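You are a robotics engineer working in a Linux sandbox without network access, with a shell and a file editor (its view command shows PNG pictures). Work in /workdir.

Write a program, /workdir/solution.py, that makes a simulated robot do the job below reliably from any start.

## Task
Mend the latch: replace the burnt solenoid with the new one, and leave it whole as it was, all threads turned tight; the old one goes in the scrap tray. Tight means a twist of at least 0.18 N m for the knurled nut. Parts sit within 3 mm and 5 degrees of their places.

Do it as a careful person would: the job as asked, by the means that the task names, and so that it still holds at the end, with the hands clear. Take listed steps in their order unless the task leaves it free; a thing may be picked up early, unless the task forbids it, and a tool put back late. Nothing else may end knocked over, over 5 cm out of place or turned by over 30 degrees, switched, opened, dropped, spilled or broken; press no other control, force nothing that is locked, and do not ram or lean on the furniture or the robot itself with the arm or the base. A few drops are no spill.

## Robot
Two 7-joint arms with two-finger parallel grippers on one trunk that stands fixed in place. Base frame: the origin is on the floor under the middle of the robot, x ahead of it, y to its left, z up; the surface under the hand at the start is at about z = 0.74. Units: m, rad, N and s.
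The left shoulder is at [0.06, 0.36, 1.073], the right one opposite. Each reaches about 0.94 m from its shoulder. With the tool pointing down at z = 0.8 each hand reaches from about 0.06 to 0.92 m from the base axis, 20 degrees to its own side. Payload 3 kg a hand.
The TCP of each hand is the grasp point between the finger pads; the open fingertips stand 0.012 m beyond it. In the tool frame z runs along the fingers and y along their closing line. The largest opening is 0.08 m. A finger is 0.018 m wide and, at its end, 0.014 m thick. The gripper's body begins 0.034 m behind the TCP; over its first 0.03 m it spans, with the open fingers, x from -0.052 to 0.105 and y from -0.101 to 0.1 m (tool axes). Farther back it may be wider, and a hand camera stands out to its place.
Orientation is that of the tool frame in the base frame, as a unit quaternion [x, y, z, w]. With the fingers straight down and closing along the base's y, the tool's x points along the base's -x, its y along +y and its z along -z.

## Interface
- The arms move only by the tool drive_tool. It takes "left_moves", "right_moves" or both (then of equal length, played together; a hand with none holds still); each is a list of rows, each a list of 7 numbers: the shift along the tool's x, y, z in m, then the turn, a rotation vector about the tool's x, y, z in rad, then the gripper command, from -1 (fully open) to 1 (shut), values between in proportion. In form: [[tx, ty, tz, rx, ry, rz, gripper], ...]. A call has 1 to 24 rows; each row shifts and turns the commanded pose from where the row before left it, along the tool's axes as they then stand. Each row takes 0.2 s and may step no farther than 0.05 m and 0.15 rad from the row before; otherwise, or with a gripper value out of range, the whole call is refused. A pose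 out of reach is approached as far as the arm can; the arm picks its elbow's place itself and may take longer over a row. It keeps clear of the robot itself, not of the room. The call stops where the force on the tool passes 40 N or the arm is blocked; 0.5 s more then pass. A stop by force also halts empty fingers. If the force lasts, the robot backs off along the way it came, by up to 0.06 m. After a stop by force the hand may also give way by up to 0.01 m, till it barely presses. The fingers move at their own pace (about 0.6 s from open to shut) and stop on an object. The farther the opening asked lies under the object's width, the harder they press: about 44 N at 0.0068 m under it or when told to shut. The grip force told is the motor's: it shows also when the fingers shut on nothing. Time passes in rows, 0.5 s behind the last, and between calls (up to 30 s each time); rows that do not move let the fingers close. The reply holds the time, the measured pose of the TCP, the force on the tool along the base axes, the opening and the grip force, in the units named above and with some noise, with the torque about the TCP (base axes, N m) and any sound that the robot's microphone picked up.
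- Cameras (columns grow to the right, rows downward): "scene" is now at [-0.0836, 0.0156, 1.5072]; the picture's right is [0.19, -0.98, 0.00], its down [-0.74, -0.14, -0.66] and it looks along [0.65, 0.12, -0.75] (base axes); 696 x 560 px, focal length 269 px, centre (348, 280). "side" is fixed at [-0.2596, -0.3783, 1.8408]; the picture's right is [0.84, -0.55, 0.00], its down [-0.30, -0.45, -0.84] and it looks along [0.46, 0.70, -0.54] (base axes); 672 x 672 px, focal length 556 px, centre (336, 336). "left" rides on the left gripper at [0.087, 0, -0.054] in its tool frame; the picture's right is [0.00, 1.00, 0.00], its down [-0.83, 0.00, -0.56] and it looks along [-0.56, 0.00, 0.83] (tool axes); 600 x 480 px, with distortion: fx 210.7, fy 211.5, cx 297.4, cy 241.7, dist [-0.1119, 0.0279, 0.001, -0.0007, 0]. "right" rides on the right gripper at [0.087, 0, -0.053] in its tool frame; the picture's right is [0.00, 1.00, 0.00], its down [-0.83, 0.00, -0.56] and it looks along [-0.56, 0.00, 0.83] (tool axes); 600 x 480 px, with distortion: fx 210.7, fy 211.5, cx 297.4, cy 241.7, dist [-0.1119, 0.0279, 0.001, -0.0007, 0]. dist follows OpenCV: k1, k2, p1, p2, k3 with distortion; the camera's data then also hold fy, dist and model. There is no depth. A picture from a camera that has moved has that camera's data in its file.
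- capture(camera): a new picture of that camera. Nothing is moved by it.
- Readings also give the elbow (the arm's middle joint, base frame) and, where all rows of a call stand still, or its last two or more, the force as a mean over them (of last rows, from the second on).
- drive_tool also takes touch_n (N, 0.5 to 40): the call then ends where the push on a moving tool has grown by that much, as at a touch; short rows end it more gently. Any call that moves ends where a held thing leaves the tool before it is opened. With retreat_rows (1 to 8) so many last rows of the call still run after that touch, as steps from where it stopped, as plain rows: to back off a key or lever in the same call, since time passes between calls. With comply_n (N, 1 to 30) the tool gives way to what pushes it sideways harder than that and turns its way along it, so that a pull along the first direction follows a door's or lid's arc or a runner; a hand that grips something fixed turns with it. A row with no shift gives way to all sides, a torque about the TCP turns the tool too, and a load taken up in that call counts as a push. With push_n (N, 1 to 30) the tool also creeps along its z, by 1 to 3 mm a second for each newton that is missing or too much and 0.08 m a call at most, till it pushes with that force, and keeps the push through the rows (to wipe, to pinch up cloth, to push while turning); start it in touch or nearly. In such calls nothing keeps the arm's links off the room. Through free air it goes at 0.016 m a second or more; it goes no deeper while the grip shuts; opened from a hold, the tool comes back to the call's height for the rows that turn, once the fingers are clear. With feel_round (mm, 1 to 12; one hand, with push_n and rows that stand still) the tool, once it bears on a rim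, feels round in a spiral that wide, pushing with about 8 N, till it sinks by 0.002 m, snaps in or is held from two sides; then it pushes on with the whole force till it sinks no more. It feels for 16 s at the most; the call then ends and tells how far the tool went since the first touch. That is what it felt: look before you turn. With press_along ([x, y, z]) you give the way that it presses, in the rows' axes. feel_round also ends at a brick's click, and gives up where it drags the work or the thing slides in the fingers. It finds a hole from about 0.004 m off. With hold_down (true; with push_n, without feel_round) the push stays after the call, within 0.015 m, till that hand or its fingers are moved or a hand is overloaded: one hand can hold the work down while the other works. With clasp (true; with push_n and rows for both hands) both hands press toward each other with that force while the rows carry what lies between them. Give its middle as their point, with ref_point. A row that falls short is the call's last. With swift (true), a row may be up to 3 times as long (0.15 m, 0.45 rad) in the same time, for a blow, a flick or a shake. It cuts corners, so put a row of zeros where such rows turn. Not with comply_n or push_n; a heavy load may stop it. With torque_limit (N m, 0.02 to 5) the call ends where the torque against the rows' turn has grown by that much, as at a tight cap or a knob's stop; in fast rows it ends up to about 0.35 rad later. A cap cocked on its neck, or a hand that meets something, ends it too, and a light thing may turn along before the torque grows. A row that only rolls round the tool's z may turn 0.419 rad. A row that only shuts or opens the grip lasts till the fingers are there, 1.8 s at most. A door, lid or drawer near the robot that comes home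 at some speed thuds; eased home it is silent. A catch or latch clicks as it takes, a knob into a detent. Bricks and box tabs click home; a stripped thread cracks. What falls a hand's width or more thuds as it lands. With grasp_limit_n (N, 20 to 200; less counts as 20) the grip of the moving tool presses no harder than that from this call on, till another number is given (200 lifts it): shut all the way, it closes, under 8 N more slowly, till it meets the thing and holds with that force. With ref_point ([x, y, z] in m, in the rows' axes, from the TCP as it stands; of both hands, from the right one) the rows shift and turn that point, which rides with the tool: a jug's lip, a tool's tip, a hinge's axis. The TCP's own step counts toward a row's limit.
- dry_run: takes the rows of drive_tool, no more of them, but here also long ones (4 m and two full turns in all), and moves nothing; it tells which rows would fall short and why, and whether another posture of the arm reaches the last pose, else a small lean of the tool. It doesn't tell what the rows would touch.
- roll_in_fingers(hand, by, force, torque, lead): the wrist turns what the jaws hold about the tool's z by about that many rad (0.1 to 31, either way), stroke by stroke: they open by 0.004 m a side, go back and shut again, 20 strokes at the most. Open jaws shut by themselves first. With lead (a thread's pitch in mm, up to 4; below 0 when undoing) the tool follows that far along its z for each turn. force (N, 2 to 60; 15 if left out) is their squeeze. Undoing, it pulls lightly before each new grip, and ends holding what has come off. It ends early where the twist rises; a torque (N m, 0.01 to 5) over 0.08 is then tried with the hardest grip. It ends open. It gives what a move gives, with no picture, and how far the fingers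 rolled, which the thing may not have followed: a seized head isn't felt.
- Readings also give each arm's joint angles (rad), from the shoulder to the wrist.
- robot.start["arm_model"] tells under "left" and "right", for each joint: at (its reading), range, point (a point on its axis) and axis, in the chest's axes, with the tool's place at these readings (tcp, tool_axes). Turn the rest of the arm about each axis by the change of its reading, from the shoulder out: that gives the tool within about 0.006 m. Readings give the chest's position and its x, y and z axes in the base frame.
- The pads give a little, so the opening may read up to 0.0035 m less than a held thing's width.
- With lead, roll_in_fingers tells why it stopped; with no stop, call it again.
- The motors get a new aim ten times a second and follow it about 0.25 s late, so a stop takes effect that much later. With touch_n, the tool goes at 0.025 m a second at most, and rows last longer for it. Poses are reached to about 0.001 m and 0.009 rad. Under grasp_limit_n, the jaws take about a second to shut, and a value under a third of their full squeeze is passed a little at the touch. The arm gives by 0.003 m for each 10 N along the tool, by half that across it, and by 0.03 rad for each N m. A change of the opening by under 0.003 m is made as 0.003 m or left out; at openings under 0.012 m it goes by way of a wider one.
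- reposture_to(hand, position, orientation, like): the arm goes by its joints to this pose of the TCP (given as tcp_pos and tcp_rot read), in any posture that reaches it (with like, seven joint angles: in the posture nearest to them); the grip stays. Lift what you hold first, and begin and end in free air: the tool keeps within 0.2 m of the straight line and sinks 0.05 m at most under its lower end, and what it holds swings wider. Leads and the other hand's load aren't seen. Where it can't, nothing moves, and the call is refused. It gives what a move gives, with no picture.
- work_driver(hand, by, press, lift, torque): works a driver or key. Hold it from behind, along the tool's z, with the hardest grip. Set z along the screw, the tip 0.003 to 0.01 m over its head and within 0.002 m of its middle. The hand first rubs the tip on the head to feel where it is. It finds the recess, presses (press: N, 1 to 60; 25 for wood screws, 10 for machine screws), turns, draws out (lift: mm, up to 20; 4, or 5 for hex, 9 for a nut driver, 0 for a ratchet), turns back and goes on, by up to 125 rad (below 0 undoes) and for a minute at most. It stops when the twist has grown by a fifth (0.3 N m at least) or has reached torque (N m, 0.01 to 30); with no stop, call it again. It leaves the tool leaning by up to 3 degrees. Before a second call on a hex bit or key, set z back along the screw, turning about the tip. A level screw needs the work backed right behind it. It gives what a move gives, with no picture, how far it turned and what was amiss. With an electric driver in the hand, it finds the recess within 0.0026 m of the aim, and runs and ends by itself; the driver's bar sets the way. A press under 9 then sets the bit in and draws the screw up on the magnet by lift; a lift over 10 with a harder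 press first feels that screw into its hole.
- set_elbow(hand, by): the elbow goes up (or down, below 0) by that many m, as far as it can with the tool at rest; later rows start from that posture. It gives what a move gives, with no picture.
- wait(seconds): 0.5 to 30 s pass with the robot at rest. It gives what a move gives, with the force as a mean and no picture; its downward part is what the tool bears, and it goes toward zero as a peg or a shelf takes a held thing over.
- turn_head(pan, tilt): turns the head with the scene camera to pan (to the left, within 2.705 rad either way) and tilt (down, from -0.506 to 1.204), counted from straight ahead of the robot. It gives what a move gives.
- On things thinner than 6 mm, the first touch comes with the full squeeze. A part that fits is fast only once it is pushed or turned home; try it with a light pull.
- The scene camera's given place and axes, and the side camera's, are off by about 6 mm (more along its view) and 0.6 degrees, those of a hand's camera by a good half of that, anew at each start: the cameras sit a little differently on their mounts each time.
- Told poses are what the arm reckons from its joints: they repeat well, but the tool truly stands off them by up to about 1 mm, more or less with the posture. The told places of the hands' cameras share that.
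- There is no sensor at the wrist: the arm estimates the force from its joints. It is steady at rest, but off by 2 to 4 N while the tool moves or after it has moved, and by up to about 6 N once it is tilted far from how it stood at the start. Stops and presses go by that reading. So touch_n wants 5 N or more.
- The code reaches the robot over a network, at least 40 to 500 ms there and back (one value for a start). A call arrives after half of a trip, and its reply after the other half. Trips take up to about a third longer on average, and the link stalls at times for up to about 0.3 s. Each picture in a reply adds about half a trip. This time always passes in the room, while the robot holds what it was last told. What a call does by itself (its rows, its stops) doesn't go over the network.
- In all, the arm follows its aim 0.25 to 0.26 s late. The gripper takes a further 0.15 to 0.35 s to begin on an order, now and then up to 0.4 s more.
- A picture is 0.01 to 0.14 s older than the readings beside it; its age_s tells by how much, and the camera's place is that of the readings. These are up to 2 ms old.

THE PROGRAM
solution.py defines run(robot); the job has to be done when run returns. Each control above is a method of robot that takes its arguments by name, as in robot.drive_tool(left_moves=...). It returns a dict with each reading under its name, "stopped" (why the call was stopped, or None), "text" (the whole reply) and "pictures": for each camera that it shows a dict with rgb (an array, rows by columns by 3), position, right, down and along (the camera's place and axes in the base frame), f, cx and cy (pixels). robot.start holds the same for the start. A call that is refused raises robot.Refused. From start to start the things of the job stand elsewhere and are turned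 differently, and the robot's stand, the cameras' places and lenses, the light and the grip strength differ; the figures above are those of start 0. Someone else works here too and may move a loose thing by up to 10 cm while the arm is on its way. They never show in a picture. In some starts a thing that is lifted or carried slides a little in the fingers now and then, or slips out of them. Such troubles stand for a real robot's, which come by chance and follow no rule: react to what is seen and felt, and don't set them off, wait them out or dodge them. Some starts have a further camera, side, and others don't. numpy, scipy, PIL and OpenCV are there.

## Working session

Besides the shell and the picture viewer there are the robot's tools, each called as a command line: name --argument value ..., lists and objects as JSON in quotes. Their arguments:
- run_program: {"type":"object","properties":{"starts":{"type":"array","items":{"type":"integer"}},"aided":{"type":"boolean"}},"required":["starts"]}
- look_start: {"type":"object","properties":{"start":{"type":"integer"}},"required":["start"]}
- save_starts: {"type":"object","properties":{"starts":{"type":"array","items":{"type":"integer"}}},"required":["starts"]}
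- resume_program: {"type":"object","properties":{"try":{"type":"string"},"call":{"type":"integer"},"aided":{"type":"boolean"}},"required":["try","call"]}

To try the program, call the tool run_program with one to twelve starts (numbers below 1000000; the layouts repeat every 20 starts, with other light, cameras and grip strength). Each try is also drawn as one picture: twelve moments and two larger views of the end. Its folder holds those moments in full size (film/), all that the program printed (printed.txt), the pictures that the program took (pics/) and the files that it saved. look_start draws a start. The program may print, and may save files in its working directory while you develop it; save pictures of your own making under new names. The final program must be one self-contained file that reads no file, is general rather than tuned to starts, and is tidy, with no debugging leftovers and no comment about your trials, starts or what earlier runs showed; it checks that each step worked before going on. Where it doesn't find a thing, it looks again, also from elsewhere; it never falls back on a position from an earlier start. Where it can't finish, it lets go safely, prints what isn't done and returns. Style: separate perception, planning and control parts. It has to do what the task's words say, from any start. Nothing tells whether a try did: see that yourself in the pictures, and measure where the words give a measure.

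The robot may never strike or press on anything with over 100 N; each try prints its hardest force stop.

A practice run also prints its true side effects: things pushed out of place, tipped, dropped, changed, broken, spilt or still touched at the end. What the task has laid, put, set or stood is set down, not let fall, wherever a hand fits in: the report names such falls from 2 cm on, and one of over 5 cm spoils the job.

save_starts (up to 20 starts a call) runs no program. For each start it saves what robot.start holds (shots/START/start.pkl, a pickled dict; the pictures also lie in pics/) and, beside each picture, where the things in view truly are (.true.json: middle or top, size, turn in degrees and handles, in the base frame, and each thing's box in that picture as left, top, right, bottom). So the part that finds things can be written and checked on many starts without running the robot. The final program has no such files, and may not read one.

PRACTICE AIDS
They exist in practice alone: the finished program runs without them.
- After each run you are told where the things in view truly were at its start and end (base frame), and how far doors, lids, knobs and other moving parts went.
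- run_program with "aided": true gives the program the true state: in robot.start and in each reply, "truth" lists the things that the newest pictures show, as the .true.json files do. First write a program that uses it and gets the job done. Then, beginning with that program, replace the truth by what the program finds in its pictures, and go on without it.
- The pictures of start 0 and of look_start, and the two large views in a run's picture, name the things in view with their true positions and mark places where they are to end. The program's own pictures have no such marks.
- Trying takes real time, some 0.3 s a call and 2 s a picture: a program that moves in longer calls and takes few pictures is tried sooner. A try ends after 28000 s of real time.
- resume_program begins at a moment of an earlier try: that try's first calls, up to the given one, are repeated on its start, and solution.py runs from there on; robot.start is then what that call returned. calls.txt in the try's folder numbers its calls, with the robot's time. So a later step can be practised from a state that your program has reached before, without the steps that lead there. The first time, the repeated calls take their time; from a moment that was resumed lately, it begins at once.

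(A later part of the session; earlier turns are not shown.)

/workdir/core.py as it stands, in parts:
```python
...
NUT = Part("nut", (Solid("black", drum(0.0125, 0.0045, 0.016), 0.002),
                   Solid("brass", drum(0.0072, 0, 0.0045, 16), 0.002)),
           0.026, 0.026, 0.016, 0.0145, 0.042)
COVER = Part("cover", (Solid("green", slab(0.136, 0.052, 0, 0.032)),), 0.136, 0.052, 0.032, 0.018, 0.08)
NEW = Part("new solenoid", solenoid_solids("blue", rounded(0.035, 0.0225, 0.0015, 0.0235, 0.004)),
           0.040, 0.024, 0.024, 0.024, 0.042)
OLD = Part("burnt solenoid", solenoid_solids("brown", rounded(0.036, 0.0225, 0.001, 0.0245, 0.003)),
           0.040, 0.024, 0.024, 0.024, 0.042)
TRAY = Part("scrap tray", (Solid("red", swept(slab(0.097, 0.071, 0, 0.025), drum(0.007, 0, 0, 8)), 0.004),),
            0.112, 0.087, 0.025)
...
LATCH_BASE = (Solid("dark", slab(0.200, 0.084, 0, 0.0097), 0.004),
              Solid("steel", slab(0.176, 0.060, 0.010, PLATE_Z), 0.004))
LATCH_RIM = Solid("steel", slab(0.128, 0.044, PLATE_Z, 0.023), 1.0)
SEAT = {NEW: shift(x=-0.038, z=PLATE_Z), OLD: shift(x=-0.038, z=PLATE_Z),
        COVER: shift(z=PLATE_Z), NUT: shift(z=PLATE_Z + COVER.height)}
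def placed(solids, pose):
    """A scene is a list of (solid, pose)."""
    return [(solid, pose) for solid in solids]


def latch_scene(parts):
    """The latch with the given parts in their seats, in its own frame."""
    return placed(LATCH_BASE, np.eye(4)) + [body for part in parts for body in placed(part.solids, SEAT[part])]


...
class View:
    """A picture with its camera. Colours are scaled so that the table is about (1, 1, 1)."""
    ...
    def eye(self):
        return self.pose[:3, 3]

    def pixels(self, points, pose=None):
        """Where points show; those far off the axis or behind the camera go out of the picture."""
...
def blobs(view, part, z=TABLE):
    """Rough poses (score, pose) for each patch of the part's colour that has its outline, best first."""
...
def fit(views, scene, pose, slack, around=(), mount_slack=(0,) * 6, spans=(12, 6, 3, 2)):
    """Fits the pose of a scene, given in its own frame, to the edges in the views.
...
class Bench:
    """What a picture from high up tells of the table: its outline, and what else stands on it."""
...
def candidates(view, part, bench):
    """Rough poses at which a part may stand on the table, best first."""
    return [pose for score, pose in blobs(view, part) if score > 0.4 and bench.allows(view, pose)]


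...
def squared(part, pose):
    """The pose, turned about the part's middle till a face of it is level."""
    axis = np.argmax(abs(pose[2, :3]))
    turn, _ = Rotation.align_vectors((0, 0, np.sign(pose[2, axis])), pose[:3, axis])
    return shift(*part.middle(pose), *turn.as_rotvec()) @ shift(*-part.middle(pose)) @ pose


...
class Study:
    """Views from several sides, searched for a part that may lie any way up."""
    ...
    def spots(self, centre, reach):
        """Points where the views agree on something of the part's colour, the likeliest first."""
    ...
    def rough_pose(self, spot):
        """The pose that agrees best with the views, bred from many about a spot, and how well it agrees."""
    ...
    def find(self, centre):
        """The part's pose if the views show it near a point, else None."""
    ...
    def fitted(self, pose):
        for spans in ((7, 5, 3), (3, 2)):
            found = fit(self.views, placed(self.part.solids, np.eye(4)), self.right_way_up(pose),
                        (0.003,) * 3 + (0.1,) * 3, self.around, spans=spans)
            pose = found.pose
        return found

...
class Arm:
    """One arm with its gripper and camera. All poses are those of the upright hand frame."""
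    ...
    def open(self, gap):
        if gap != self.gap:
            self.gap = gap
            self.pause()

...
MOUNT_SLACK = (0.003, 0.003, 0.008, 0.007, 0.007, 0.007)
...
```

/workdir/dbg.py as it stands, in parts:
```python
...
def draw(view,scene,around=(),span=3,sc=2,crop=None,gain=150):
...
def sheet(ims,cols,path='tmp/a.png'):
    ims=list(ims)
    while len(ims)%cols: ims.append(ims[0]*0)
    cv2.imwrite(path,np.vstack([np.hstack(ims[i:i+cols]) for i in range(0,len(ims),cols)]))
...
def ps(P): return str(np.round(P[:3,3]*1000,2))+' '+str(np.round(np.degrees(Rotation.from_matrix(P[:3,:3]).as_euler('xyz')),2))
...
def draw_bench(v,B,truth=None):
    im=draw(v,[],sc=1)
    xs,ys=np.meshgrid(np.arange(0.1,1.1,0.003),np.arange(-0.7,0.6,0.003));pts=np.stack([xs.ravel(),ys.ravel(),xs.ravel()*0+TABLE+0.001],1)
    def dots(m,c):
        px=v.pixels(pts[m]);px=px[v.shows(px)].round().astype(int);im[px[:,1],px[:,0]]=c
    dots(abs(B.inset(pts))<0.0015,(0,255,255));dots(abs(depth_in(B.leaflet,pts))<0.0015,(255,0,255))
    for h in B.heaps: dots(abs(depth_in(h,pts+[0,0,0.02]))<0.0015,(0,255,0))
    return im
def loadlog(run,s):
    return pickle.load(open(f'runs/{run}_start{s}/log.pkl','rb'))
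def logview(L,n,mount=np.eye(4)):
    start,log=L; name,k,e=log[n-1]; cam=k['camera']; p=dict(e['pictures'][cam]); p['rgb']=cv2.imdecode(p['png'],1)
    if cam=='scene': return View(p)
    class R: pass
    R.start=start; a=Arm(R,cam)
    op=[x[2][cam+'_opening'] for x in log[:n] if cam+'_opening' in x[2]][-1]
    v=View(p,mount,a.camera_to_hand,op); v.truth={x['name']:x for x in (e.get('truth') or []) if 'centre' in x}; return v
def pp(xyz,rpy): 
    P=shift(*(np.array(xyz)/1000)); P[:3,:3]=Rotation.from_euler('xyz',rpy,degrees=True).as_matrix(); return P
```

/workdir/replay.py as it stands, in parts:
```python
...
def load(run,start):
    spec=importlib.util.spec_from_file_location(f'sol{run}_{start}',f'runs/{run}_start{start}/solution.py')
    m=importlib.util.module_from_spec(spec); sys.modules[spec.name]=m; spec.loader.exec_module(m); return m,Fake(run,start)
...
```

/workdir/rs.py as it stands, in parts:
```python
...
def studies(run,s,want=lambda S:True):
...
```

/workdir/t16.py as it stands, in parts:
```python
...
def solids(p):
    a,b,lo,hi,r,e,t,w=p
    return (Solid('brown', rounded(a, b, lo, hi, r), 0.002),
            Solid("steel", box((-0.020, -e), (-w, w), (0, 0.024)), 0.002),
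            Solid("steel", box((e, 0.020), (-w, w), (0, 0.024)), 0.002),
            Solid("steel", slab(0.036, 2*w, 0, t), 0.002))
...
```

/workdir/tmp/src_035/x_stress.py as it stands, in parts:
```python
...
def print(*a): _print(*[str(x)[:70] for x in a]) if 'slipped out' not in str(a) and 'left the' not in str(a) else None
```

View /workdir/runs/038_start1002/film.png

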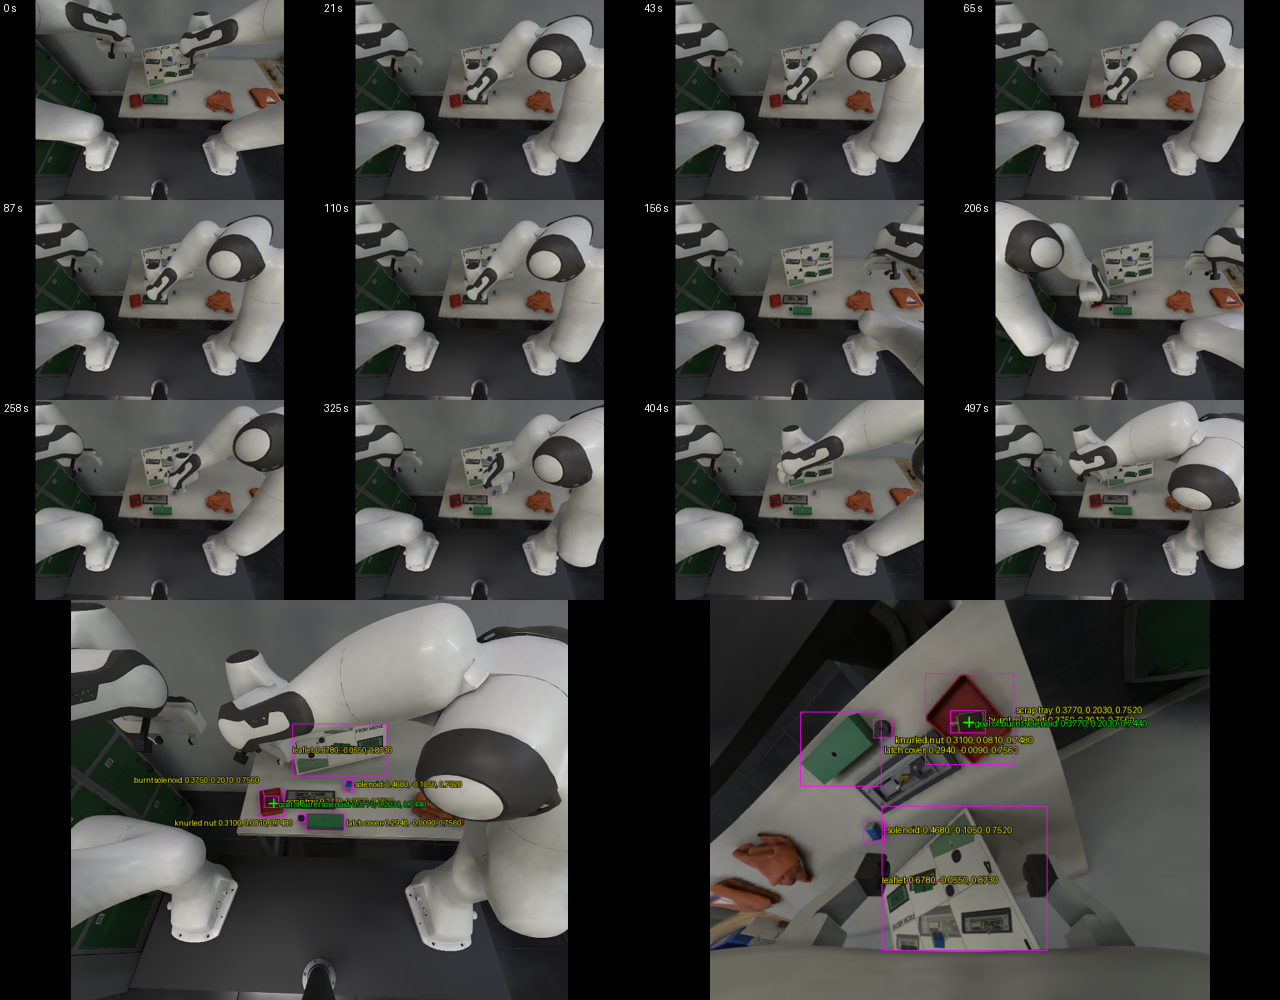

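```bash
cd /workdir && ./build.sh && cat src/c_see2.py
```

```text
1881 core.py
class Bench:
    """What a picture from high up tells of the table: its outline, and what else stands on it."""

    CELL = 0.005

    def __init__(self, view, latch, known):
        xs = latch[0, 3] + np.arange(-0.3, 0.5, self.CELL)
        ys = latch[1, 3] + np.arange(-0.55, 0.45, self.CELL)
        points = np.array(box(xs, ys, (TABLE,)))
        shape = len(xs), len(ys)
        places = points[:, :2].reshape(*shape, 2)
        pixels = view.pixels(points)
        rgb = view.colours(pixels).reshape(*shape, 3)
        met = view.first_hit(known, points)[0].reshape(shape)
        seen = view.shows(pixels).reshape(shape) & (met != "hand")
        bare = seen & looks("table", rgb)
        other = seen & ~bare & ~ndimage.binary_dilation(seen & (met != "table"), iterations=4)

        printed = (other & ndimage.binary_fill_holes(bare | ~seen & (met == "hand"))
                   & (looks("green", rgb) | looks("black", rgb)) & (places[..., 0] > latch[0, 3] + 0.08))
        self.leaflet = leaflet_body(view, places[ndimage.binary_opening(printed, np.ones((2, 2)))], xs[-1])

        steepness = np.hypot(*np.gradient(ndimage.gaussian_filter(np.log(rgb.mean(axis=-1) + 0.05), 0.7)))
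        before = apply(np.linalg.inv(self.leaflet[1]), points)[:, 0].reshape(shape) < 0
        labels, _ = ndimage.label(bare & before & (steepness < 0.06))
        if not labels.any():
            raise Trouble("the table does not show")
        self.edges = ConvexHull(places[labels == np.argmax(np.bincount(labels[labels > 0]))]).equations

        inside = self.inset(points).reshape(shape) > 0.02
        labels, count = ndimage.label(ndimage.binary_opening(other & inside, iterations=2))
        heaps = [places[labels == k] for k in range(1, count + 1)]
        self.heaps = [(Solid("other", [(*p, z) for p in heap for z in (TABLE, TABLE + 0.06)], 1.0), np.eye(4))
                      for heap in heaps if len(heap) > 150]

    def inset(self, points):
        """How far points lie within the table's outline."""
        return -(points[..., :2] @ self.edges[:, :2].T + self.edges[:, 2]).max(axis=-1)

    def allows(self, view, pose):
        """Whether what a view seems to show at this pose is on the table, and not the leaflet's print."""
        middle = apply(pose, [(0, 0, 0.012)])
        beyond = apply(np.linalg.inv(self.leaflet[1]), middle)[0, 0]
        return (self.inset(middle)[0] > -0.03 - max(beyond, 0) and beyond < 0.12
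                and view.first_hit([self.leaflet], middle)[0][0] != "other")


def leaflet_body(view, marks, farthest):
    """The space taken by the leaflet, which leans back from the table; marks are where its print seems to lie."""
    best = (-1.0, shift(farthest, 0, TABLE), 1.0)
    for angle in np.radians(np.arange(-35, 35.1, 1.5)) if len(marks) > 20 else ():
        turn = shift(z=TABLE, rz=angle)
        depth, side = (marks @ turn[:2, :2]).T
        ends = np.percentile(side[depth < depth.min() + 0.12], (2, 98))
        depths = depth.min() + np.arange(-0.1, 0.005, 0.002)
        middle = ends.mean()
        lines = apply(turn, box(depths, middle + np.linspace(-0.15, 0.15, 31), (0,)))
        light = np.log(view.colours(view.pixels(lines)).mean(axis=-1) + 0.05).reshape(len(depths), -1)
        step = abs(np.median(light[2:] - light[:-2], axis=1))
        if step.max() > best[0]:
            foot = depths[np.argmax(step > 0.7 * step.max())]
            best = (step.max(), turn @ shift(foot, middle), max(0.26, np.ptp(ends) / 2 + 0.04))
    _, pose, half = best
    corners = box((0.0, 1.0), (-half, half), (-0.005,)) + box((0.17, 1.0), (-half, half), (0.27,))
    return Solid("other", corners, 9.0), pose


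def depth_in(body, points):
    """How deep points lie in a placed solid; below zero, about how far they are from it."""
    solid, pose = body
    return -(apply(np.linalg.inv(pose), points) @ solid.planes[:, :3].T + solid.planes[:, 3]).max(axis=-1)


@cache
def skin(part, count=400):
    """Points spread evenly over a part's bare surface, their normals, and the solid that each lies on."""
    hulls = [ConvexHull(solid.corners) for solid in part.solids]
    faces = np.concatenate([hull.points[hull.simplices] for hull in hulls])
    areas = np.linalg.norm(np.cross(faces[:, 1] - faces[:, 0], faces[:, 2] - faces[:, 0]), axis=1)
    chosen = np.searchsorted(np.cumsum(areas) / areas.sum(), (np.arange(count) + 0.5) / count)
    points = np.einsum("nk,nkd->nd", np.random.default_rng(0).dirichlet(np.ones(3), count), faces[chosen])
    normals = np.concatenate([hull.equations[:, :3] for hull in hulls])[chosen]
    solids = np.concatenate([[k] * len(hull.simplices) for k, hull in enumerate(hulls)])[chosen]
    bare = np.all([depth_in(body, points + out * normals) < 0 for body in placed(part.solids, np.eye(4))
                   for out in (0.001, 0.002, 0.003)], axis=0)
    return points[bare], normals[bare], solids[bare]


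def colour_share(view, part, pose, around=()):
    """The share of the part's main colour that shows where it should, were the part at this pose."""
    points, normals, solids = skin(part)
    points = apply(pose, points)
    rays = view.eye - points
    facing = np.sum(rays * (normals @ pose[:3, :3].T), axis=1) > 0.4 * np.linalg.norm(rays, axis=1)
    pixels = view.pixels(points)
    seen = facing & (solids == 0) & view.shows(pixels) & (view.first_hit(around, points)[1] > 0.99)
    return float(looks(part.colour, view.colours(pixels[seen])).mean()) if seen.sum() > 8 else 0.0


def facing_like(part, pose, other):
    """The pose, or the same with the part's ends swapped: whichever points more like the other."""
    return pose if pose[:3, 0] @ other[:3, 0] >= 0 else part.turned(pose, rz=np.pi)


def candidates(view, part, bench):
    """Rough poses at which a part may stand on the table, best first."""
    return [pose for score, pose in blobs(view, part) if score > 0.4 and bench.allows(view, pose)]


def trials(view, model, poses, slack, around):
    """Fits of a model from each of some poses, best first; one that keeps close to the first pose is favoured."""
    close = fit([view], model, poses[0], slack, around, spans=(3, 2))
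    fits = [close] + [fit([view], model, pose, slack, around) for pose in poses]
    return sorted(fits, key=lambda trial: -trial.support - 0.05 * (trial is close))


def sight(view, part, guess, around, bench):
    """The pose of a part that stands upright in view, at the guess or near it, or None."""
    poses = [guess] + [pose for pose in candidates(view, part, bench) if apart(pose, guess) < 0.13][:3]
    for trial in trials(view, placed(part.solids, np.eye(4)), poses, (0.01, 0.01, 0, 0, 0, 0.2 * part.long), around):
        if trial.support > 0.5 and colour_share(view, part, trial.pose, around) > 0.3:
            return facing_like(part, trial.pose, guess)
    return None


def in_fingers(view, part, offset, around):
    """A lifted part's pose in the hand's frame: the given one, unless it has plainly slid or tipped."""
    slack = (0.003 * part.long, 0.001, 0.006, 0, 0.1 * part.long, 0.01 * part.long)
    poses = [view.hand @ shift(z=-sunk) for sunk in np.arange(0, part.height, 0.008)]
    found = trials(view, placed(part.solids, offset), poses, slack, around)[0]
    slide = np.linalg.inv(view.hand) @ found.pose if found.support > 0.45 else np.eye(4)
    if lean(slide) < 0.075:
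        along, _, up = part.middle(slide @ offset) - part.middle(offset)
        slide = shift(x=along * (abs(along) > 0.0025), z=up * (up < -0.002))
    return slide @ offset


def plunger_signs(view, pose):
    """How strongly a rod shows off the back and the front end of an upright solenoid."""
    signs = []
    for end in (-1, 1):
        points = box(end * np.linspace(0.024, 0.031, 8), np.linspace(-0.005, 0.005, 21), (0.012,))
        points = apply(pose, points)
        light = view.colours(view.pixels(points)).mean(axis=-1).reshape(8, 21)
        bare = (view.first_hit(placed(NEW.solids, pose), points)[1] > 1).reshape(8, 21).all(axis=1)
        sides = np.stack([light[:, :2].mean(axis=1), light[:, -2:].mean(axis=1)])[..., None]
        ridge = np.maximum(np.maximum(light - sides.max(axis=0), sides.min(axis=0) - light), 0)
        signs.append(np.median(ridge[bare, 4:-4], axis=0).max() if bare.sum() >= 3 else 0.0)
    return signs


def plunger_ahead(views, pose):
    """An upright solenoid's pose with its x toward the plunger, or None where the views leave that open."""
    back, front = np.sum([plunger_signs(view, pose) for view in views], axis=0)
    if max(back, front) < max(0.12, 2.5 * min(back, front)):
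        return None
    return pose if front > back else NEW.turned(pose, rz=np.pi)


def hole_sign(views, pose):
    """How plainly the stud's hole shows in the top of a cover at this pose; below zero if the face is blank."""
    sign = 0.0
    for view in views:
        centre, ring = (looks("green", view.colours(view.pixels(apply(pose, drum(radius, *[COVER.height] * 2))))).mean()
                        for radius in (0.0015, 0.009))
        ray = view.eye - apply(pose, (0, 0, COVER.height))
        sign += max(ray @ pose[:3, 2], 0) / np.linalg.norm(ray) * (ring - centre - 0.3)
    return sign


def plate_sign(views, pose, around):
    """How plainly the steel plate shows under a new solenoid at this pose; below zero if that face is blue."""
    points = apply(pose, box(np.linspace(-0.011, 0.011, 5), (-0.005, 0, 0.005), (0.0005,)))
    sign = 0.04 * pose[2, 2]
    for view in views:
        rays, pixels = points - view.eye, view.pixels(points)
        facing = rays @ pose[:3, 2] / np.linalg.norm(rays, axis=1)
        seen = (facing > 0.25) & view.shows(pixels) & (view.first_hit(around, points)[1] > 0.99)
        red, _, blue = view.colours(pixels).T
        sign += np.mean(seen * facing * (0.3 - (blue - red) / (np.maximum(blue, red) + 0.01)))
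    return sign


def rolls(part, pose):
    return [part.turned(pose, rx=quarters * np.pi / 2) for quarters in range(4)]


def squared(part, pose):
    """The pose, turned about the part's middle till a face of it is level."""
    axis = np.argmax(abs(pose[2, :3]))
    turn, _ = Rotation.align_vectors((0, 0, np.sign(pose[2, axis])), pose[:3, axis])
    return shift(*part.middle(pose), *turn.as_rotvec()) @ shift(*-part.middle(pose)) @ pose


def levelled(part, pose):
    """The pose, laid exactly flat on the table if it is nearly so."""
    flat = squared(part, pose)
    above = part.lowest(flat) - TABLE
    return shift(z=-above) @ flat if abs(pose[2, :3]).max() > np.cos(0.17) and abs(above) < 0.003 else pose


def sits(part, pose, seat):
    """Whether a pose is that of the seat. The nut may stand anywhere on its stud."""
    *aside, above = part.middle(pose) - part.middle(seat)
    axis, askew, highest = (2, 0.15, 0.008) if part is NUT else (0, 0.08, 0.003)
    return (np.hypot(*aside) < 0.0025 and -0.003 < above < highest
            and abs(pose[:3, axis] @ seat[:3, axis]) > np.cos(askew))


def hidden_share(views, tray, points):
    """The share of some points of the tray that none of the views shows in its red."""
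    red, green, _ = np.array([view.colours(view.pixels(apply(tray, points))) for view in views]).T
    return np.all(red - green < 0.3 * red, axis=1).mean()


def filled(view, tray):
    """Whether something of a solenoid's size hides the tray's floor."""
    return hidden_share([view], tray, box(np.linspace(-0.04, 0.04, 21), np.linspace(-0.028, 0.028, 15), (0.02,))) > 0.06


def rim_is_bare(views, tray):
    rim = (box(np.linspace(-0.048, 0.048, 25), (-0.039, 0.039), (0.024,))
           + box((-0.052, 0.052), np.linspace(-0.035, 0.035, 19), (0.024,)))
    return hidden_share(views, tray, rim) < 0.03
```

run_program --starts '[1002]' --aided true

```text
start 1002: the program ran to its end; ended at 495 s after 261 calls; force stops 0; side effects: none; picture: runs/039_start1002/film.png
truly, at the start (base frame, m): solenoid middle [0.468, -0.105, 0.752], turned 164.0 degrees; latch cover middle [0.398, 0.051, 0.769], turned -90.0 degrees; knurled nut middle [0.398, 0.051, 0.793], turned -90.0 degrees; scrap tray top [0.377, 0.203, 0.744], turned 14.0 degrees; leaflet middle [0.678, -0.055, 0.873], turned -71.0 degrees; scrap tray middle [0.377, 0.203, 0.752], turned 14.0 degrees; orange t-shirt middle [0.397, -0.456, 0.763], its own corners (two of the hem, then the upper outer ends) [[0.308, -0.476, 0.742], [0.378, -0.535, 0.755], [0.452, -0.544, 0.751], [0.362, -0.355, 0.741]], the middle of its top edge [0.504, -0.489, 0.754], 24% lying open
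truly, at the end (base frame, m): solenoid middle [0.398, 0.019, 0.765], turned -90.0 degrees; latch cover middle [0.398, 0.051, 0.769], turned -90.0 degrees; knurled nut middle [0.398, 0.051, 0.793], turned -119.0 degrees; burnt solenoid middle [0.374, 0.205, 0.756], turned -41.0 degrees; scrap tray top [0.377, 0.203, 0.744], turned 14.0 degrees; orange t-shirt middle [0.397, -0.456, 0.763], its own corners (two of the hem, then the upper outer ends) [[0.308, -0.476, 0.742], [0.378, -0.535, 0.755], [0.452, -0.544, 0.751], [0.362, -0.355, 0.741]], the middle of its top edge [0.504, -0.489, 0.754], 24% lying open; scrap tray middle [0.377, 0.203, 0.752], turned 14.0 degrees
The latch is mended, and the burnt solenoid lies in the scrap tray.
```

```bash
cd /workdir && cat runs/038_start1002/pics/004_right.json; echo; sed -n 1,110p src/c_see.py; head -12 runs/039_start1002/log.txt | cut -c1-200; grep -n "mount" runs/039_start1002/log.txt | cut -c1-250
```

```text
{"position": [0.3519, -0.062, 1.1549], "right": [0.0015, 1.0, 0.0011], "down": [0.8262, -0.0019, 0.5634], "along": [0.5634, 0.0001, -0.8262], "f": 210.7, "cx": 297.4, "cy": 241.7, "fy": 211.5, "dist": [-0.1119, 0.0279, 0.001, -0.0007, 0], "model": "radial", "age_s": 0.116}
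# ---------------------------------------------------------------------------
# Perception
# ---------------------------------------------------------------------------

# How each colour stands out, as weights on red, green and blue. Where two colours
# meet, the one listed first shows the edge.
CONTRAST = {"blue": (-0.6, -0.4, 1.0), "green": (-0.6, 1.0, -0.4), "red": (1.0, -0.5, -0.5),
            "brass": (0.7, 0.3, -1.0), "black": (-0.3, -0.4, -0.3), "brown": (-0.2, -0.4, -0.4),
            "dark": (-0.4, -0.4, -0.2)}
VIVID = ("blue", "green", "red")


class View:
    """A picture with its camera. Colours are scaled so that the table is about (1, 1, 1)."""

    def __init__(self, picture, mount=np.eye(4), camera_to_hand=None, opening=0.08):
        self.told = camera_pose(picture)
        self.pose = self.told @ mount
        self.hand = None if camera_to_hand is None else self.told @ camera_to_hand
        self.hides = [] if self.hand is None else placed(hand_solids(opening), self.hand)
        self.focal = np.array([picture["f"], picture.get("fy", picture["f"])], float)
        self.centre = np.array([picture["cx"], picture["cy"]], float)
        self.dist = np.array(picture.get("dist", np.zeros(5)), float)
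        image = np.asarray(picture["rgb"], np.float32)
        some = image[::4, ::4].reshape(-1, 3)
        pale = some[some.min(axis=1) >= np.median(some.min(axis=1))]
        self.image = image / np.maximum(np.median(pale, axis=0), 1.0)
        self.size = np.array(image.shape[1::-1])

    @property
    def eye(self):
        return self.pose[:3, 3]

    def pixels(self, points, pose=None):
        """Where points show; those far off the axis or behind the camera go out of the picture."""
        local = apply(np.linalg.inv(self.pose if pose is None else pose), points)
        x, y = (local[..., k] / np.maximum(local[..., 2], 1e-4) for k in (0, 1))
        k1, k2, p1, p2, k3 = self.dist
        r = np.minimum(x * x + y * y, 6.0)
        gain = 1 + r * (k1 + r * (k2 + r * k3))
        bent = np.stack([x * gain + 2 * p1 * x * y + p2 * (r + 2 * x * x),
                         y * gain + 2 * p2 * x * y + p1 * (r + 2 * y * y)], axis=-1)
        return bent * self.focal + self.centre

    def shows(self, pixels, border=3):
        return np.all((pixels > border) & (pixels < self.size - 1 - border), axis=-1)

    def on_level(self, pixels, z):
        """The points at height z that pixels show; those above the horizon come to lie far away."""
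        matrix = np.array([[self.focal[0], 0, self.centre[0]], [0, self.focal[1], self.centre[1]], [0, 0, 1]])
        flat = cv2.undistortPoints(np.array(pixels, float)[:, None], matrix, self.dist)[:, 0]
        rays = np.c_[flat, np.ones(len(flat))] @ self.pose[:3, :3].T
        return self.eye + rays * (z - self.eye[2]) / np.minimum(rays[:, 2:], -0.01)

    def colours(self, pixels):
        """The picture's colours at an array of pixels."""
        where = np.moveaxis(pixels[..., ::-1], -1, 0)
        return np.stack([ndimage.map_coordinates(self.image[..., k], where, order=1, mode="nearest")
                         for k in range(3)], axis=-1)

    def first_hit(self, scene, points):
        """On the ray to each point: the first colour met, and the share of the way at which it is met."""
        scene = list(scene) + self.hides
        shares = [np.full(len(points), 1e9)]
        for solid, pose in scene:
            shares.append(solid.entry(apply(np.linalg.inv(pose), self.eye), (points - self.eye) @ pose[:3, :3]))
        names = np.array(["table"] + [solid.colour for solid, _ in scene])
        return names[np.argmin(shares, axis=0)], np.min(shares, axis=0)


def camera_pose(picture):
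    pose = np.eye(4)
    pose[:3, :3] = Rotation.from_matrix(np.c_[picture["right"], picture["down"], picture["along"]]).as_matrix()
    pose[:3, 3] = picture["position"]
    return pose


def looks(colour, rgb):
    """Which of an array of table-scaled colours pass for the named one."""
    red, green, blue = np.moveaxis(rgb, -1, 0)
    light = rgb.max(axis=-1)
    if colour == "blue":
        return (blue - red > 0.36 * light + 0.025) & (blue - green > 0.17 * light + 0.012)
    if colour == "green":
        return (green - red > 0.22 * light + 0.03) & (green - blue > 0.10 * light + 0.02)
    if colour == "red":
        return (red - green > 0.36 * light + 0.03) & (green - blue < 0.19 * (red - blue))
    if colour == "brown":
        return ((red - green > 0.08 * light + 0.003) & (red - green < 0.36 * light + 0.03) & (light < 0.65)
                & ~looks("brass", rgb))
    if colour == "brass":
        return (green - blue > 0.25 * light + 0.03) & (red > green)
    if colour == "black":
        return (light < 0.45) & (light - rgb.min(axis=-1) < 0.1)
    return (light > 0.42) & (light - rgb.min(axis=-1) < 0.2 * light)


def blobs(view, part, z=TABLE):
    """Rough poses (score, pose) for each patch of the part's colour that has its outline, best first."""
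    corners = part.solids[0].corners
    mask = looks(part.colour, cv2.GaussianBlur(view.image, (0, 0), 0.8))
    contours, _ = cv2.findContours(mask.astype(np.uint8), cv2.RETR_LIST, cv2.CHAIN_APPROX_NONE)
    found = []
    for contour in contours:
        if cv2.contourArea(contour, oriented=True) > -12:
            continue
        rim = np.concatenate([contour[:, 0] + step for step in ((0.5, 0), (-0.5, 0), (0, 0.5), (0, -0.5))])
        patch = cv2.convexHull(rim.astype(np.float32))
        area, middle = polygon_measures(patch)
        spot = view.on_level([middle], z + part.height / 2)[0]
>> survey
#1 t2.0 drive l 7  [0.3596, 0.3996, 1.0799] [-0.1, -0.1, 0.0] F [-0.9, -0.2, 0.3] Tz 0.02 o 0.0801 0.0  
      TRUTH {'solenoi': ([0.468, -0.105, 0.752], 164.0, 0), 'latch c': ([0.398, 0.051, 0.769], -90.0, 0), 'knurled': ([0.398, 0.051, 0.793], -90.0, 0), 'leaflet': ([0.678, -0.055, 0.873], -71.0, 0), '
#2 capture scene
#3 t4.1 drive r 6  [0.438, -0.0616, 1.1003] [-0.1, -0.0, -0.1] F [1.8, -0.1, 0.0] Tz 0.14 o 0.0801 0.0  
#4 capture right
     fit dark [397.3, 52.4, 740.0][0.0, 0.0, 90.0] -> [396.0, 51.7, 740.0][0.0, 0.0, 89.4] sup 0.96
#5 t6.6 drive r 9  [0.3959, 0.0515, 0.8999] [0.0, -0.1, -0.7] F [1.7, -0.8, 0.4] Tz -0.05 o 0.0801 0.2  
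#6 capture right
#7 t9.7 drive r 12  [0.3956, 0.0515, 0.8402] [-0.1, 0.2, 179.5] F [1.2, 0.4, 0.0] Tz 0.21 o 0.0801 0.0  
#8 capture right
#9 t11.8 drive r 7  [0.3956, 0.0518, 0.83] [-0.2, -0.0, 89.4] F [0.1, 0.5, -1.8] Tz 0.19 o 0.0801 0.1  
14:     fit dark [396.0, 51.7, 740.0][0.0, 0.0, 89.4] -> [399.3, 50.8, 740.0][0.0, 0.0, 89.8] sup 0.92 mount [0.6, -0.0, 3.2][-0.4, 0.1, -0.4]
20:     fit dark [399.3, 50.8, 740.2][0.0, 0.0, 89.8] -> [399.3, 50.8, 740.2][0.0, 0.0, 89.9] sup 0.92 mount [0.5, -0.1, 3.0][-0.4, 0.1, -0.4]
143:     fit dark [399.3, 50.8, 740.2][0.0, 0.0, 89.9] -> [399.3, 50.8, 740.2][0.0, 0.0, 89.9] sup 0.77 mount [-0.5, 5.8, -0.4][1.4, -0.0, 0.1]
416:#221 t420.7 drive r 12 {'torque_limit': 0.2} [0.3993, 0.0506, 0.804] [0.0, 0.0, 164.1] F [-1.1, 0.8, 0.7] Tz -0.13 o 0.0243 29.9  stopped in row 4 (right hand): the torque grew by the amount asked; the commanded pose is now the measured one
451:#242 t467.2 drive r 12 {'torque_limit': 0.2} [0.3984, 0.0502, 0.804] [0.2, -0.2, 93.2] F [-1.1, 0.7, -0.9] Tz -0.16 o 0.0243 30.0  stopped in row 8 (right hand): the torque grew by the amount asked; the commanded pose is now the measured one
459:#247 t473.8 drive r 20 {'torque_limit': 0.3} [0.3983, 0.0503, 0.8038] [-0.1, -0.1, 112.2] F [3.5, 3.5, 0.0] Tz -0.08 o 0.024 38.2  stopped in row 5 (right hand): the torque grew by the amount asked; the commanded pose is now the measured one
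466:#252 t480.6 drive r 20 {'torque_limit': 0.3} [0.3985, 0.0501, 0.8039] [-0.1, -0.1, 118.3] F [3.3, 2.5, 0.8] Tz 0.06 o 0.0246 38.0  stopped in row 3 (right hand): the torque grew by the amount asked; the commanded pose is now the measured one
```

```bash
cd /workdir && cat > t46.py <<'E'
from rs import *
import json
L=loadlog('039','1002'); v0=logview(L,4)
class R: pass
R.start=L[0]; c2h=Arm(R,'right').camera_to_hand
p=json.load(open('runs/038_start1002/pics/004_right.json')); p['rgb']=cv2.imread('runs/038_start1002/pics/004_right.png')[:,:,::-1]
v1=View(p,np.eye(4),c2h,0.08)
latch=pp([399.3,50.8,740.2],[0,0,89.9]); ims=[]
for v in (v0,v1):
    trays=[(TRAY.solids[0],pose) for s,pose in blobs(v,TRAY)[:1] if s>0.6]
    known=placed((*LATCH_BASE,LATCH_RIM),latch)+[b for part in (NUT,COVER,OLD) for b in placed(part.solids,latch@SEAT[part])]
    B=Bench(v,latch,known+trays); print(ps(B.leaflet[1]),len(B.heaps),[ps(c) for c in candidates(v,NEW,B)])
    ims.append(draw_bench(v,B))
sheet(ims,2)
E
python3 t46.py
```

```text
[ 589.14 -109.48  740.  ] [ 0.   0.  17.5] 1 ['[ 462.02 -105.31  740.  ] [  0.   0. 165.]']
[ 589.85 -111.71  740.  ] [ 0.   0.  17.5] 1 ['[ 461.82 -105.2   740.  ] [  0.   0. 165.]']
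```

View /workdir/tmp/a.png

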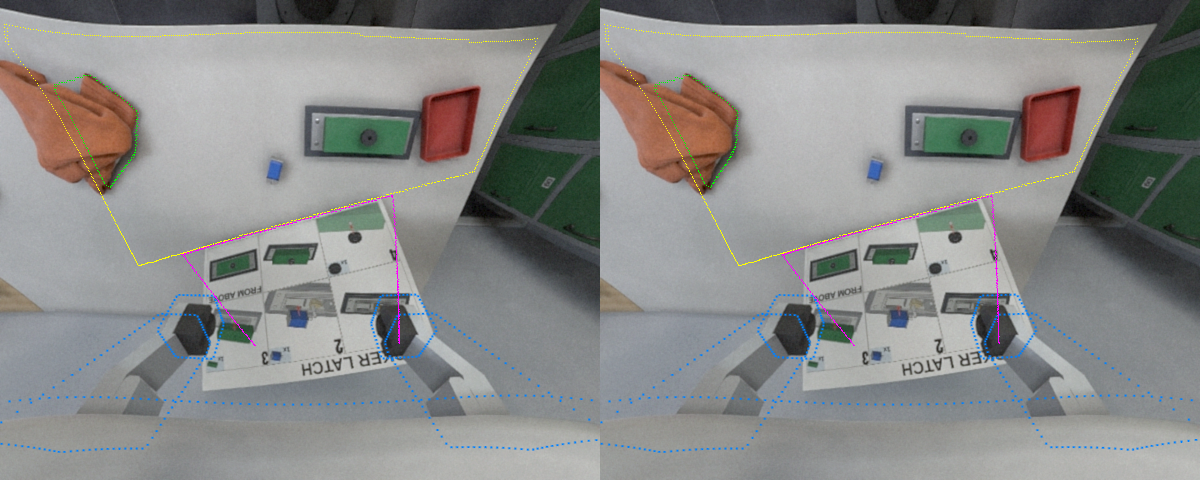

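```bash
cd /workdir && python3 - <<'E'
import glob,json,numpy as np
for f in sorted(glob.glob('runs/038_start1002/pics/*.json'))[4:45]:
    p=json.load(open(f)); print(f.split('/')[-1],p['position'],np.round(p['along'],2))
E
python3 lv.py 039 1002 100 170 p | grep -v TRUTH | cut -c1-170 | grep -A40 "install new"
```

```text
002_scene.json [-0.0909, 0.0026, 1.4963] [ 0.55  0.02 -0.84]
004_right.json [0.3519, -0.062, 1.1549] [ 0.56  0.   -0.83]
006_right.json [0.3097, 0.0526, 0.954] [ 0.56 -0.01 -0.83]
009_right.json [0.4824, 0.0501, 0.8948] [-0.56  0.01 -0.83]
011_right.json [0.3948, -0.0345, 0.8844] [ 0.01  0.56 -0.83]
108_right.json [0.3988, -0.0353, 0.8946] [ 0.    0.56 -0.83]
115_left.json [0.4863, 0.0501, 0.9538] [-0.56  0.01 -0.83]
119_left.json [0.3121, 0.0514, 0.9034] [ 0.56 -0.   -0.83]
121_left.json [0.3422, 0.1272, 0.9544] [ 0.24  0.51 -0.83]
132_left.json [0.3426, 0.1252, 0.9222] [ 0.22  0.52 -0.82]
141_left.json [0.3376, 0.1274, 0.9484] [ 0.25  0.5  -0.83]
146_right.json [0.4187, -0.0316, 0.8808] [ 0.3  -0.47 -0.83]
148_right.json [0.392, -0.1516, 0.8809] [ 0.48  0.3  -0.82]
150_right.json [0.5113, -0.178, 0.8811] [-0.3   0.47 -0.83]
152_right.json [0.5385, -0.0592, 0.8804] [-0.48 -0.3  -0.83]
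155_right.json [0.4552, 0.1175, 1.0488] [-0.36 -0.43 -0.83]
157_right.json [0.4673, -0.0043, 1.0484] [-0.44  0.36 -0.83]
160_right.json [0.3449, -0.0164, 1.0488] [ 0.36  0.44 -0.82]
162_right.json [0.3333, 0.1063, 1.0489] [ 0.43 -0.36 -0.83]
164_right.json [0.3509, -0.0576, 1.0494] [ 0.32 -0.46 -0.83]
166_right.json [0.3285, -0.1778, 1.0492] [ 0.46  0.32 -0.83]
168_right.json [0.4482, -0.2006, 1.0492] [-0.32  0.46 -0.83]
170_right.json [0.4713, -0.0802, 1.0488] [-0.47 -0.31 -0.83]
173_right.json [0.4464, 0.2442, 1.0483] [-0.3  -0.47 -0.83]
175_right.json [0.4726, 0.1241, 1.048] [-0.47  0.31 -0.83]
177_right.json [0.3534, 0.0979, 1.0482] [ 0.3   0.48 -0.83]
179_right.json [0.3269, 0.2177, 1.0482] [ 0.47 -0.3  -0.83]
182_right.json [0.4184, -0.0322, 0.8802] [ 0.3  -0.47 -0.83]
184_right.json [0.3922, -0.1518, 0.8809] [ 0.48  0.3  -0.83]
187_right.json [0.5111, -0.1791, 0.8805] [-0.3   0.48 -0.83]
189_right.json [0.5378, -0.0596, 0.8808] [-0.47 -0.3  -0.83]
191_right.json [0.4546, 0.1177, 1.0486] [-0.35 -0.43 -0.83]
193_right.json [0.4668, -0.004, 1.049] [-0.43  0.36 -0.83]
195_right.json [0.3449, -0.0162, 1.0491] [ 0.36  0.43 -0.83]
197_right.json [0.3329, 0.1055, 1.0486] [ 0.44 -0.36 -0.83]
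199_right.json [0.3512, -0.0578, 1.0485] [ 0.32 -0.46 -0.83]
202_right.json [0.3279, -0.1786, 1.0487] [ 0.46  0.32 -0.83]
204_right.json [0.4485, -0.2009, 1.0487] [-0.32  0.47 -0.83]
206_right.json [0.4716, -0.0806, 1.0487] [-0.46 -0.31 -0.83]
208_right.json [0.4461, 0.2439, 1.0481] [-0.3  -0.48 -0.83]
210_right.json [0.4724, 0.124, 1.049] [-0.47  0.31 -0.83]
>> install new solenoid
>> locate new solenoid
#109 l 8 [0.3584,0.4002,1.0805] [0.1,-0.1,0.2] o 0.0801 0.1 
#110 repos l [0.36,0.3997,1.0798] [0.2,0.0,-0.1] o 0.0801 0.0 
#111 r 12 [0.4659,-0.104,0.8265] [-0.1,-0.3,-57.9] o 0.0795 0.1 
#113 r 5 [0.4662,-0.1047,0.8272] [0.1,-0.0,32.3] o 0.0795 0.1 
#115 r 5 [0.4666,-0.1045,0.8271] [0.1,0.2,122.4] o 0.0795 0.1 
#117 r 5 [0.466,-0.1047,0.8268] [0.3,0.2,-147.6] o 0.0795 0.0 
#119 set_e r [0.4664,-0.1046,0.8271] [0.0,0.0,-147.8] o 0.0795 0.1 
 spots [[0.461,-0.105,0.76]]
 rough_pose [ 0.461 -0.105 0.76 ] 0.81
 fitted [463.2,-104.2,743.8][0,0,-16.3] -> [463.3,-103.1,740.6][1,-0.3,-16.2] sup 0.93
 fitted [461.1,-111.7,746.6][-40.2,-0.5,-16.1] -> [461.1,-111.7,745.9][-43.4,-2.4,-16.2] sup 0.60
 find new solenoid [463.2,-103.3,740][0,0,-16.2]
 plunger_signs [0.0010000000474974513,0.12099999934434891]
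 plunger_signs [0.014000000432133675,0.03099999949336052]
 plunger_signs [0,0.245]
 plunger_signs [0.029999999329447746,0.12600000202655792]
>> pick new solenoid
 proper_grasp right [0,0,-24][0,0,0] w0.024 g0.042 True rest [0,0,0][0,0,0]
#120 r 1 [0.4663,-0.1047,0.8269] [0.1,-0.0,-147.8] o 0.0417 0.0 
#121 r 16 [0.4645,-0.1037,0.8077] [0.2,-0.1,86.4] o 0.0417 0.1 
#122 r 15 [0.4627,-0.1038,0.792] [0.1,-0.2,-16.1] o 0.0417 0.1 
 fit blue [463.2,-103.3,740][0,0,-16.2] -> [463.8,-103.3,740][0,0,-16.6] sup 0.98
 fit blue [463.2,-103.3,740][0,0,-16.2] -> [463.8,-103.3,740][0,0,-16.6] sup 0.98
 fit blue [472.9,-106,740][0,0,165] -> [463.8,-103.3,740][0,0,163.4] sup 0.98
 colour_share new solenoid 1.00
#124 r 2 [0.4637,-0.1027,0.7911] [-0.4,0.2,-16.0] o 0.0417 0.0 
#125 r 2 [0.463,-0.1033,0.7912] [0.3,-0.2,-16.4] o 0.0417 0.0 
#126 r 9 T8.0 [0.463,-0.1033,0.764] [0.3,-0.2,-16.4] o 0.0417 0.1 
#127 r 1 G [0.463,-0.1033,0.764] [0.3,-0.2,-16.4] o 0.0234 38.7 
#128 r 2 [0.463,-0.1035,0.7743] [0.3,-0.2,-16.4] o 0.0234 38.3 
>> insert
#129 r 16 T15.0 [0.3997,-0.0072,0.7952] [-0.2,-0.3,89.5] o 0.0234 38.0 
 fit blue [400.9,-7.8,795][-0.2,-0.4,89.5] -> [400.4,-6,795.5][-0.2,-2.3,89.6] sup 1.00
 fit blue [400.9,-7.8,795][-0.2,-0.4,89.5] -> [400.3,-5.6,795.3][-0.3,-2.5,89.6] sup 1.00
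 fit blue [400.9,-7.8,787][-0.2,-0.4,89.5] -> [400.4,-4.8,794.8][-0.3,-2.9,89.6] sup 1.00
 fit blue [401,-7.7,779][-0.2,-0.4,89.5] -> [400.9,-6.6,793.5][-0.2,-1.6,89.6] sup 0.29
 in_fingers same
#131 r 6 T15.0 [0.4,0.0126,0.795] [-0.2,-0.3,89.5] o 0.0234 37.8 
#132 r 2 [0.3989,0.0128,0.7956] [-0.1,0.2,90.0] o 0.0234 37.9 
```

```bash
cd /workdir && cat > t47.py <<'E'
from rs import *
import json
L=loadlog('039','1002')
class R: pass
R.start=L[0]; c2h=Arm(R,'right').camera_to_hand
def V(n,mount=np.eye(4)):
    p=json.load(open(f'runs/038_start1002/pics/{n:03d}_right.json')); p['rgb']=cv2.imread(f'runs/038_start1002/pics/{n:03d}_right.png')[:,:,::-1]
    return View(p,mount,c2h,0.08)
latch=pp([396,51.7,740],[0,0,89.4]); closed=latch_scene({COVER,NUT})
views=[V(n) for n in (4,6,9,11)]
f=fit(views,closed,latch,(0.01,0.01,0,0,0,0.05),(),MOUNT_SLACK,(24,14,8,4,2,2)); print(ps(f.pose),ps(f.mount),f.support)
f=fit(views,closed,f.pose,(0.002,0.002,0,0,0,0.01),(),MOUNT_SLACK,(4,2,2)); print(ps(f.pose),ps(f.mount),f.support)
S,st0,t=next(studies('039','1002',lambda S:S['part'][0]=='n' and S['part'][1]=='e'))
ims=[]
for ns in ((146,148,150,152),(182,184,187,189)):
    vs=[V(n,f.mount) for n in ns]
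    st=Study(vs,NEW,st0.around,st0.bench)
    for spot in st.spots(S['centre'],0.14)[:4]:
        rough,share=st.rough_pose(spot)
        a,b=st.fitted(squared(st.part,rough)),st.fitted(rough)
        print(spot,share,ps(rough),'|',ps(a.pose),a.support,'|',ps(b.pose),b.support)
    print(st.find(S['centre']))
    for v in vs:
        c=v.pixels(S['centre'][None])[0].astype(int); x0=int(np.clip(c[0]-60,0,480)); y0=int(np.clip(c[1]-60,0,360))
        ims.append(draw(v,[],sc=2,crop=(x0,y0,x0+120,y0+120)))
sheet(ims,4)
E
python3 t47.py
```

```text
[399.05  50.84 740.  ] [ 0.    0.   89.39] [1.33 0.63 3.42] [-0.1 -0.2 -0. ] 0.9002541296060991
[399.05  50.84 740.  ] [ 0.    0.   89.36] [1.39 0.67 3.42] [-0.09 -0.22  0.02] 0.9002541296060991
[ 0.46632996 -0.10469083  0.76      ] 0.7827185762447754 [ 462.16 -106.04  741.57] [-12.26  -0.16 -17.04] | [ 463.69 -102.89  740.06] [  0.88  -0.51 -16.96] 0.9806949806949807 | [ 463.69 -102.9   740.06] [  0.83  -0.52 -16.96] 0.9806949806949807
[[ 9.56528729e-01  2.91638116e-01 -6.11204807e-19  4.63537026e-01]
 [-2.91638116e-01  9.56528729e-01  3.42109086e-18 -1.03029337e-01]
 [-1.04002178e-17 -1.50891449e-17  1.00000000e+00  7.40000000e-01]
 [ 0.00000000e+00  0.00000000e+00  0.00000000e+00  1.00000000e+00]]
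[ 0.46132996 -0.10469083  0.76      ] 0.8248800045225337 [466.36 -93.31 748.63] [-57.05   1.08 165.17] | [ 463.46 -102.84  740.14] [ -1.26   0.22 163.34] 0.9806949806949807 | [ 461.25 -111.34  745.15] [ 42.47   1.72 162.88] 0.5849802371541502
[[-9.58040824e-01 -2.86631785e-01  3.79427485e-18  4.63339617e-01]
 [ 2.86631785e-01 -9.58040824e-01  8.49272304e-20 -1.03079236e-01]
 [ 1.39101773e-18 -4.26947462e-17  1.00000000e+00  7.40000000e-01]
 [ 0.00000000e+00  0.00000000e+00  0.00000000e+00  1.00000000e+00]]
```

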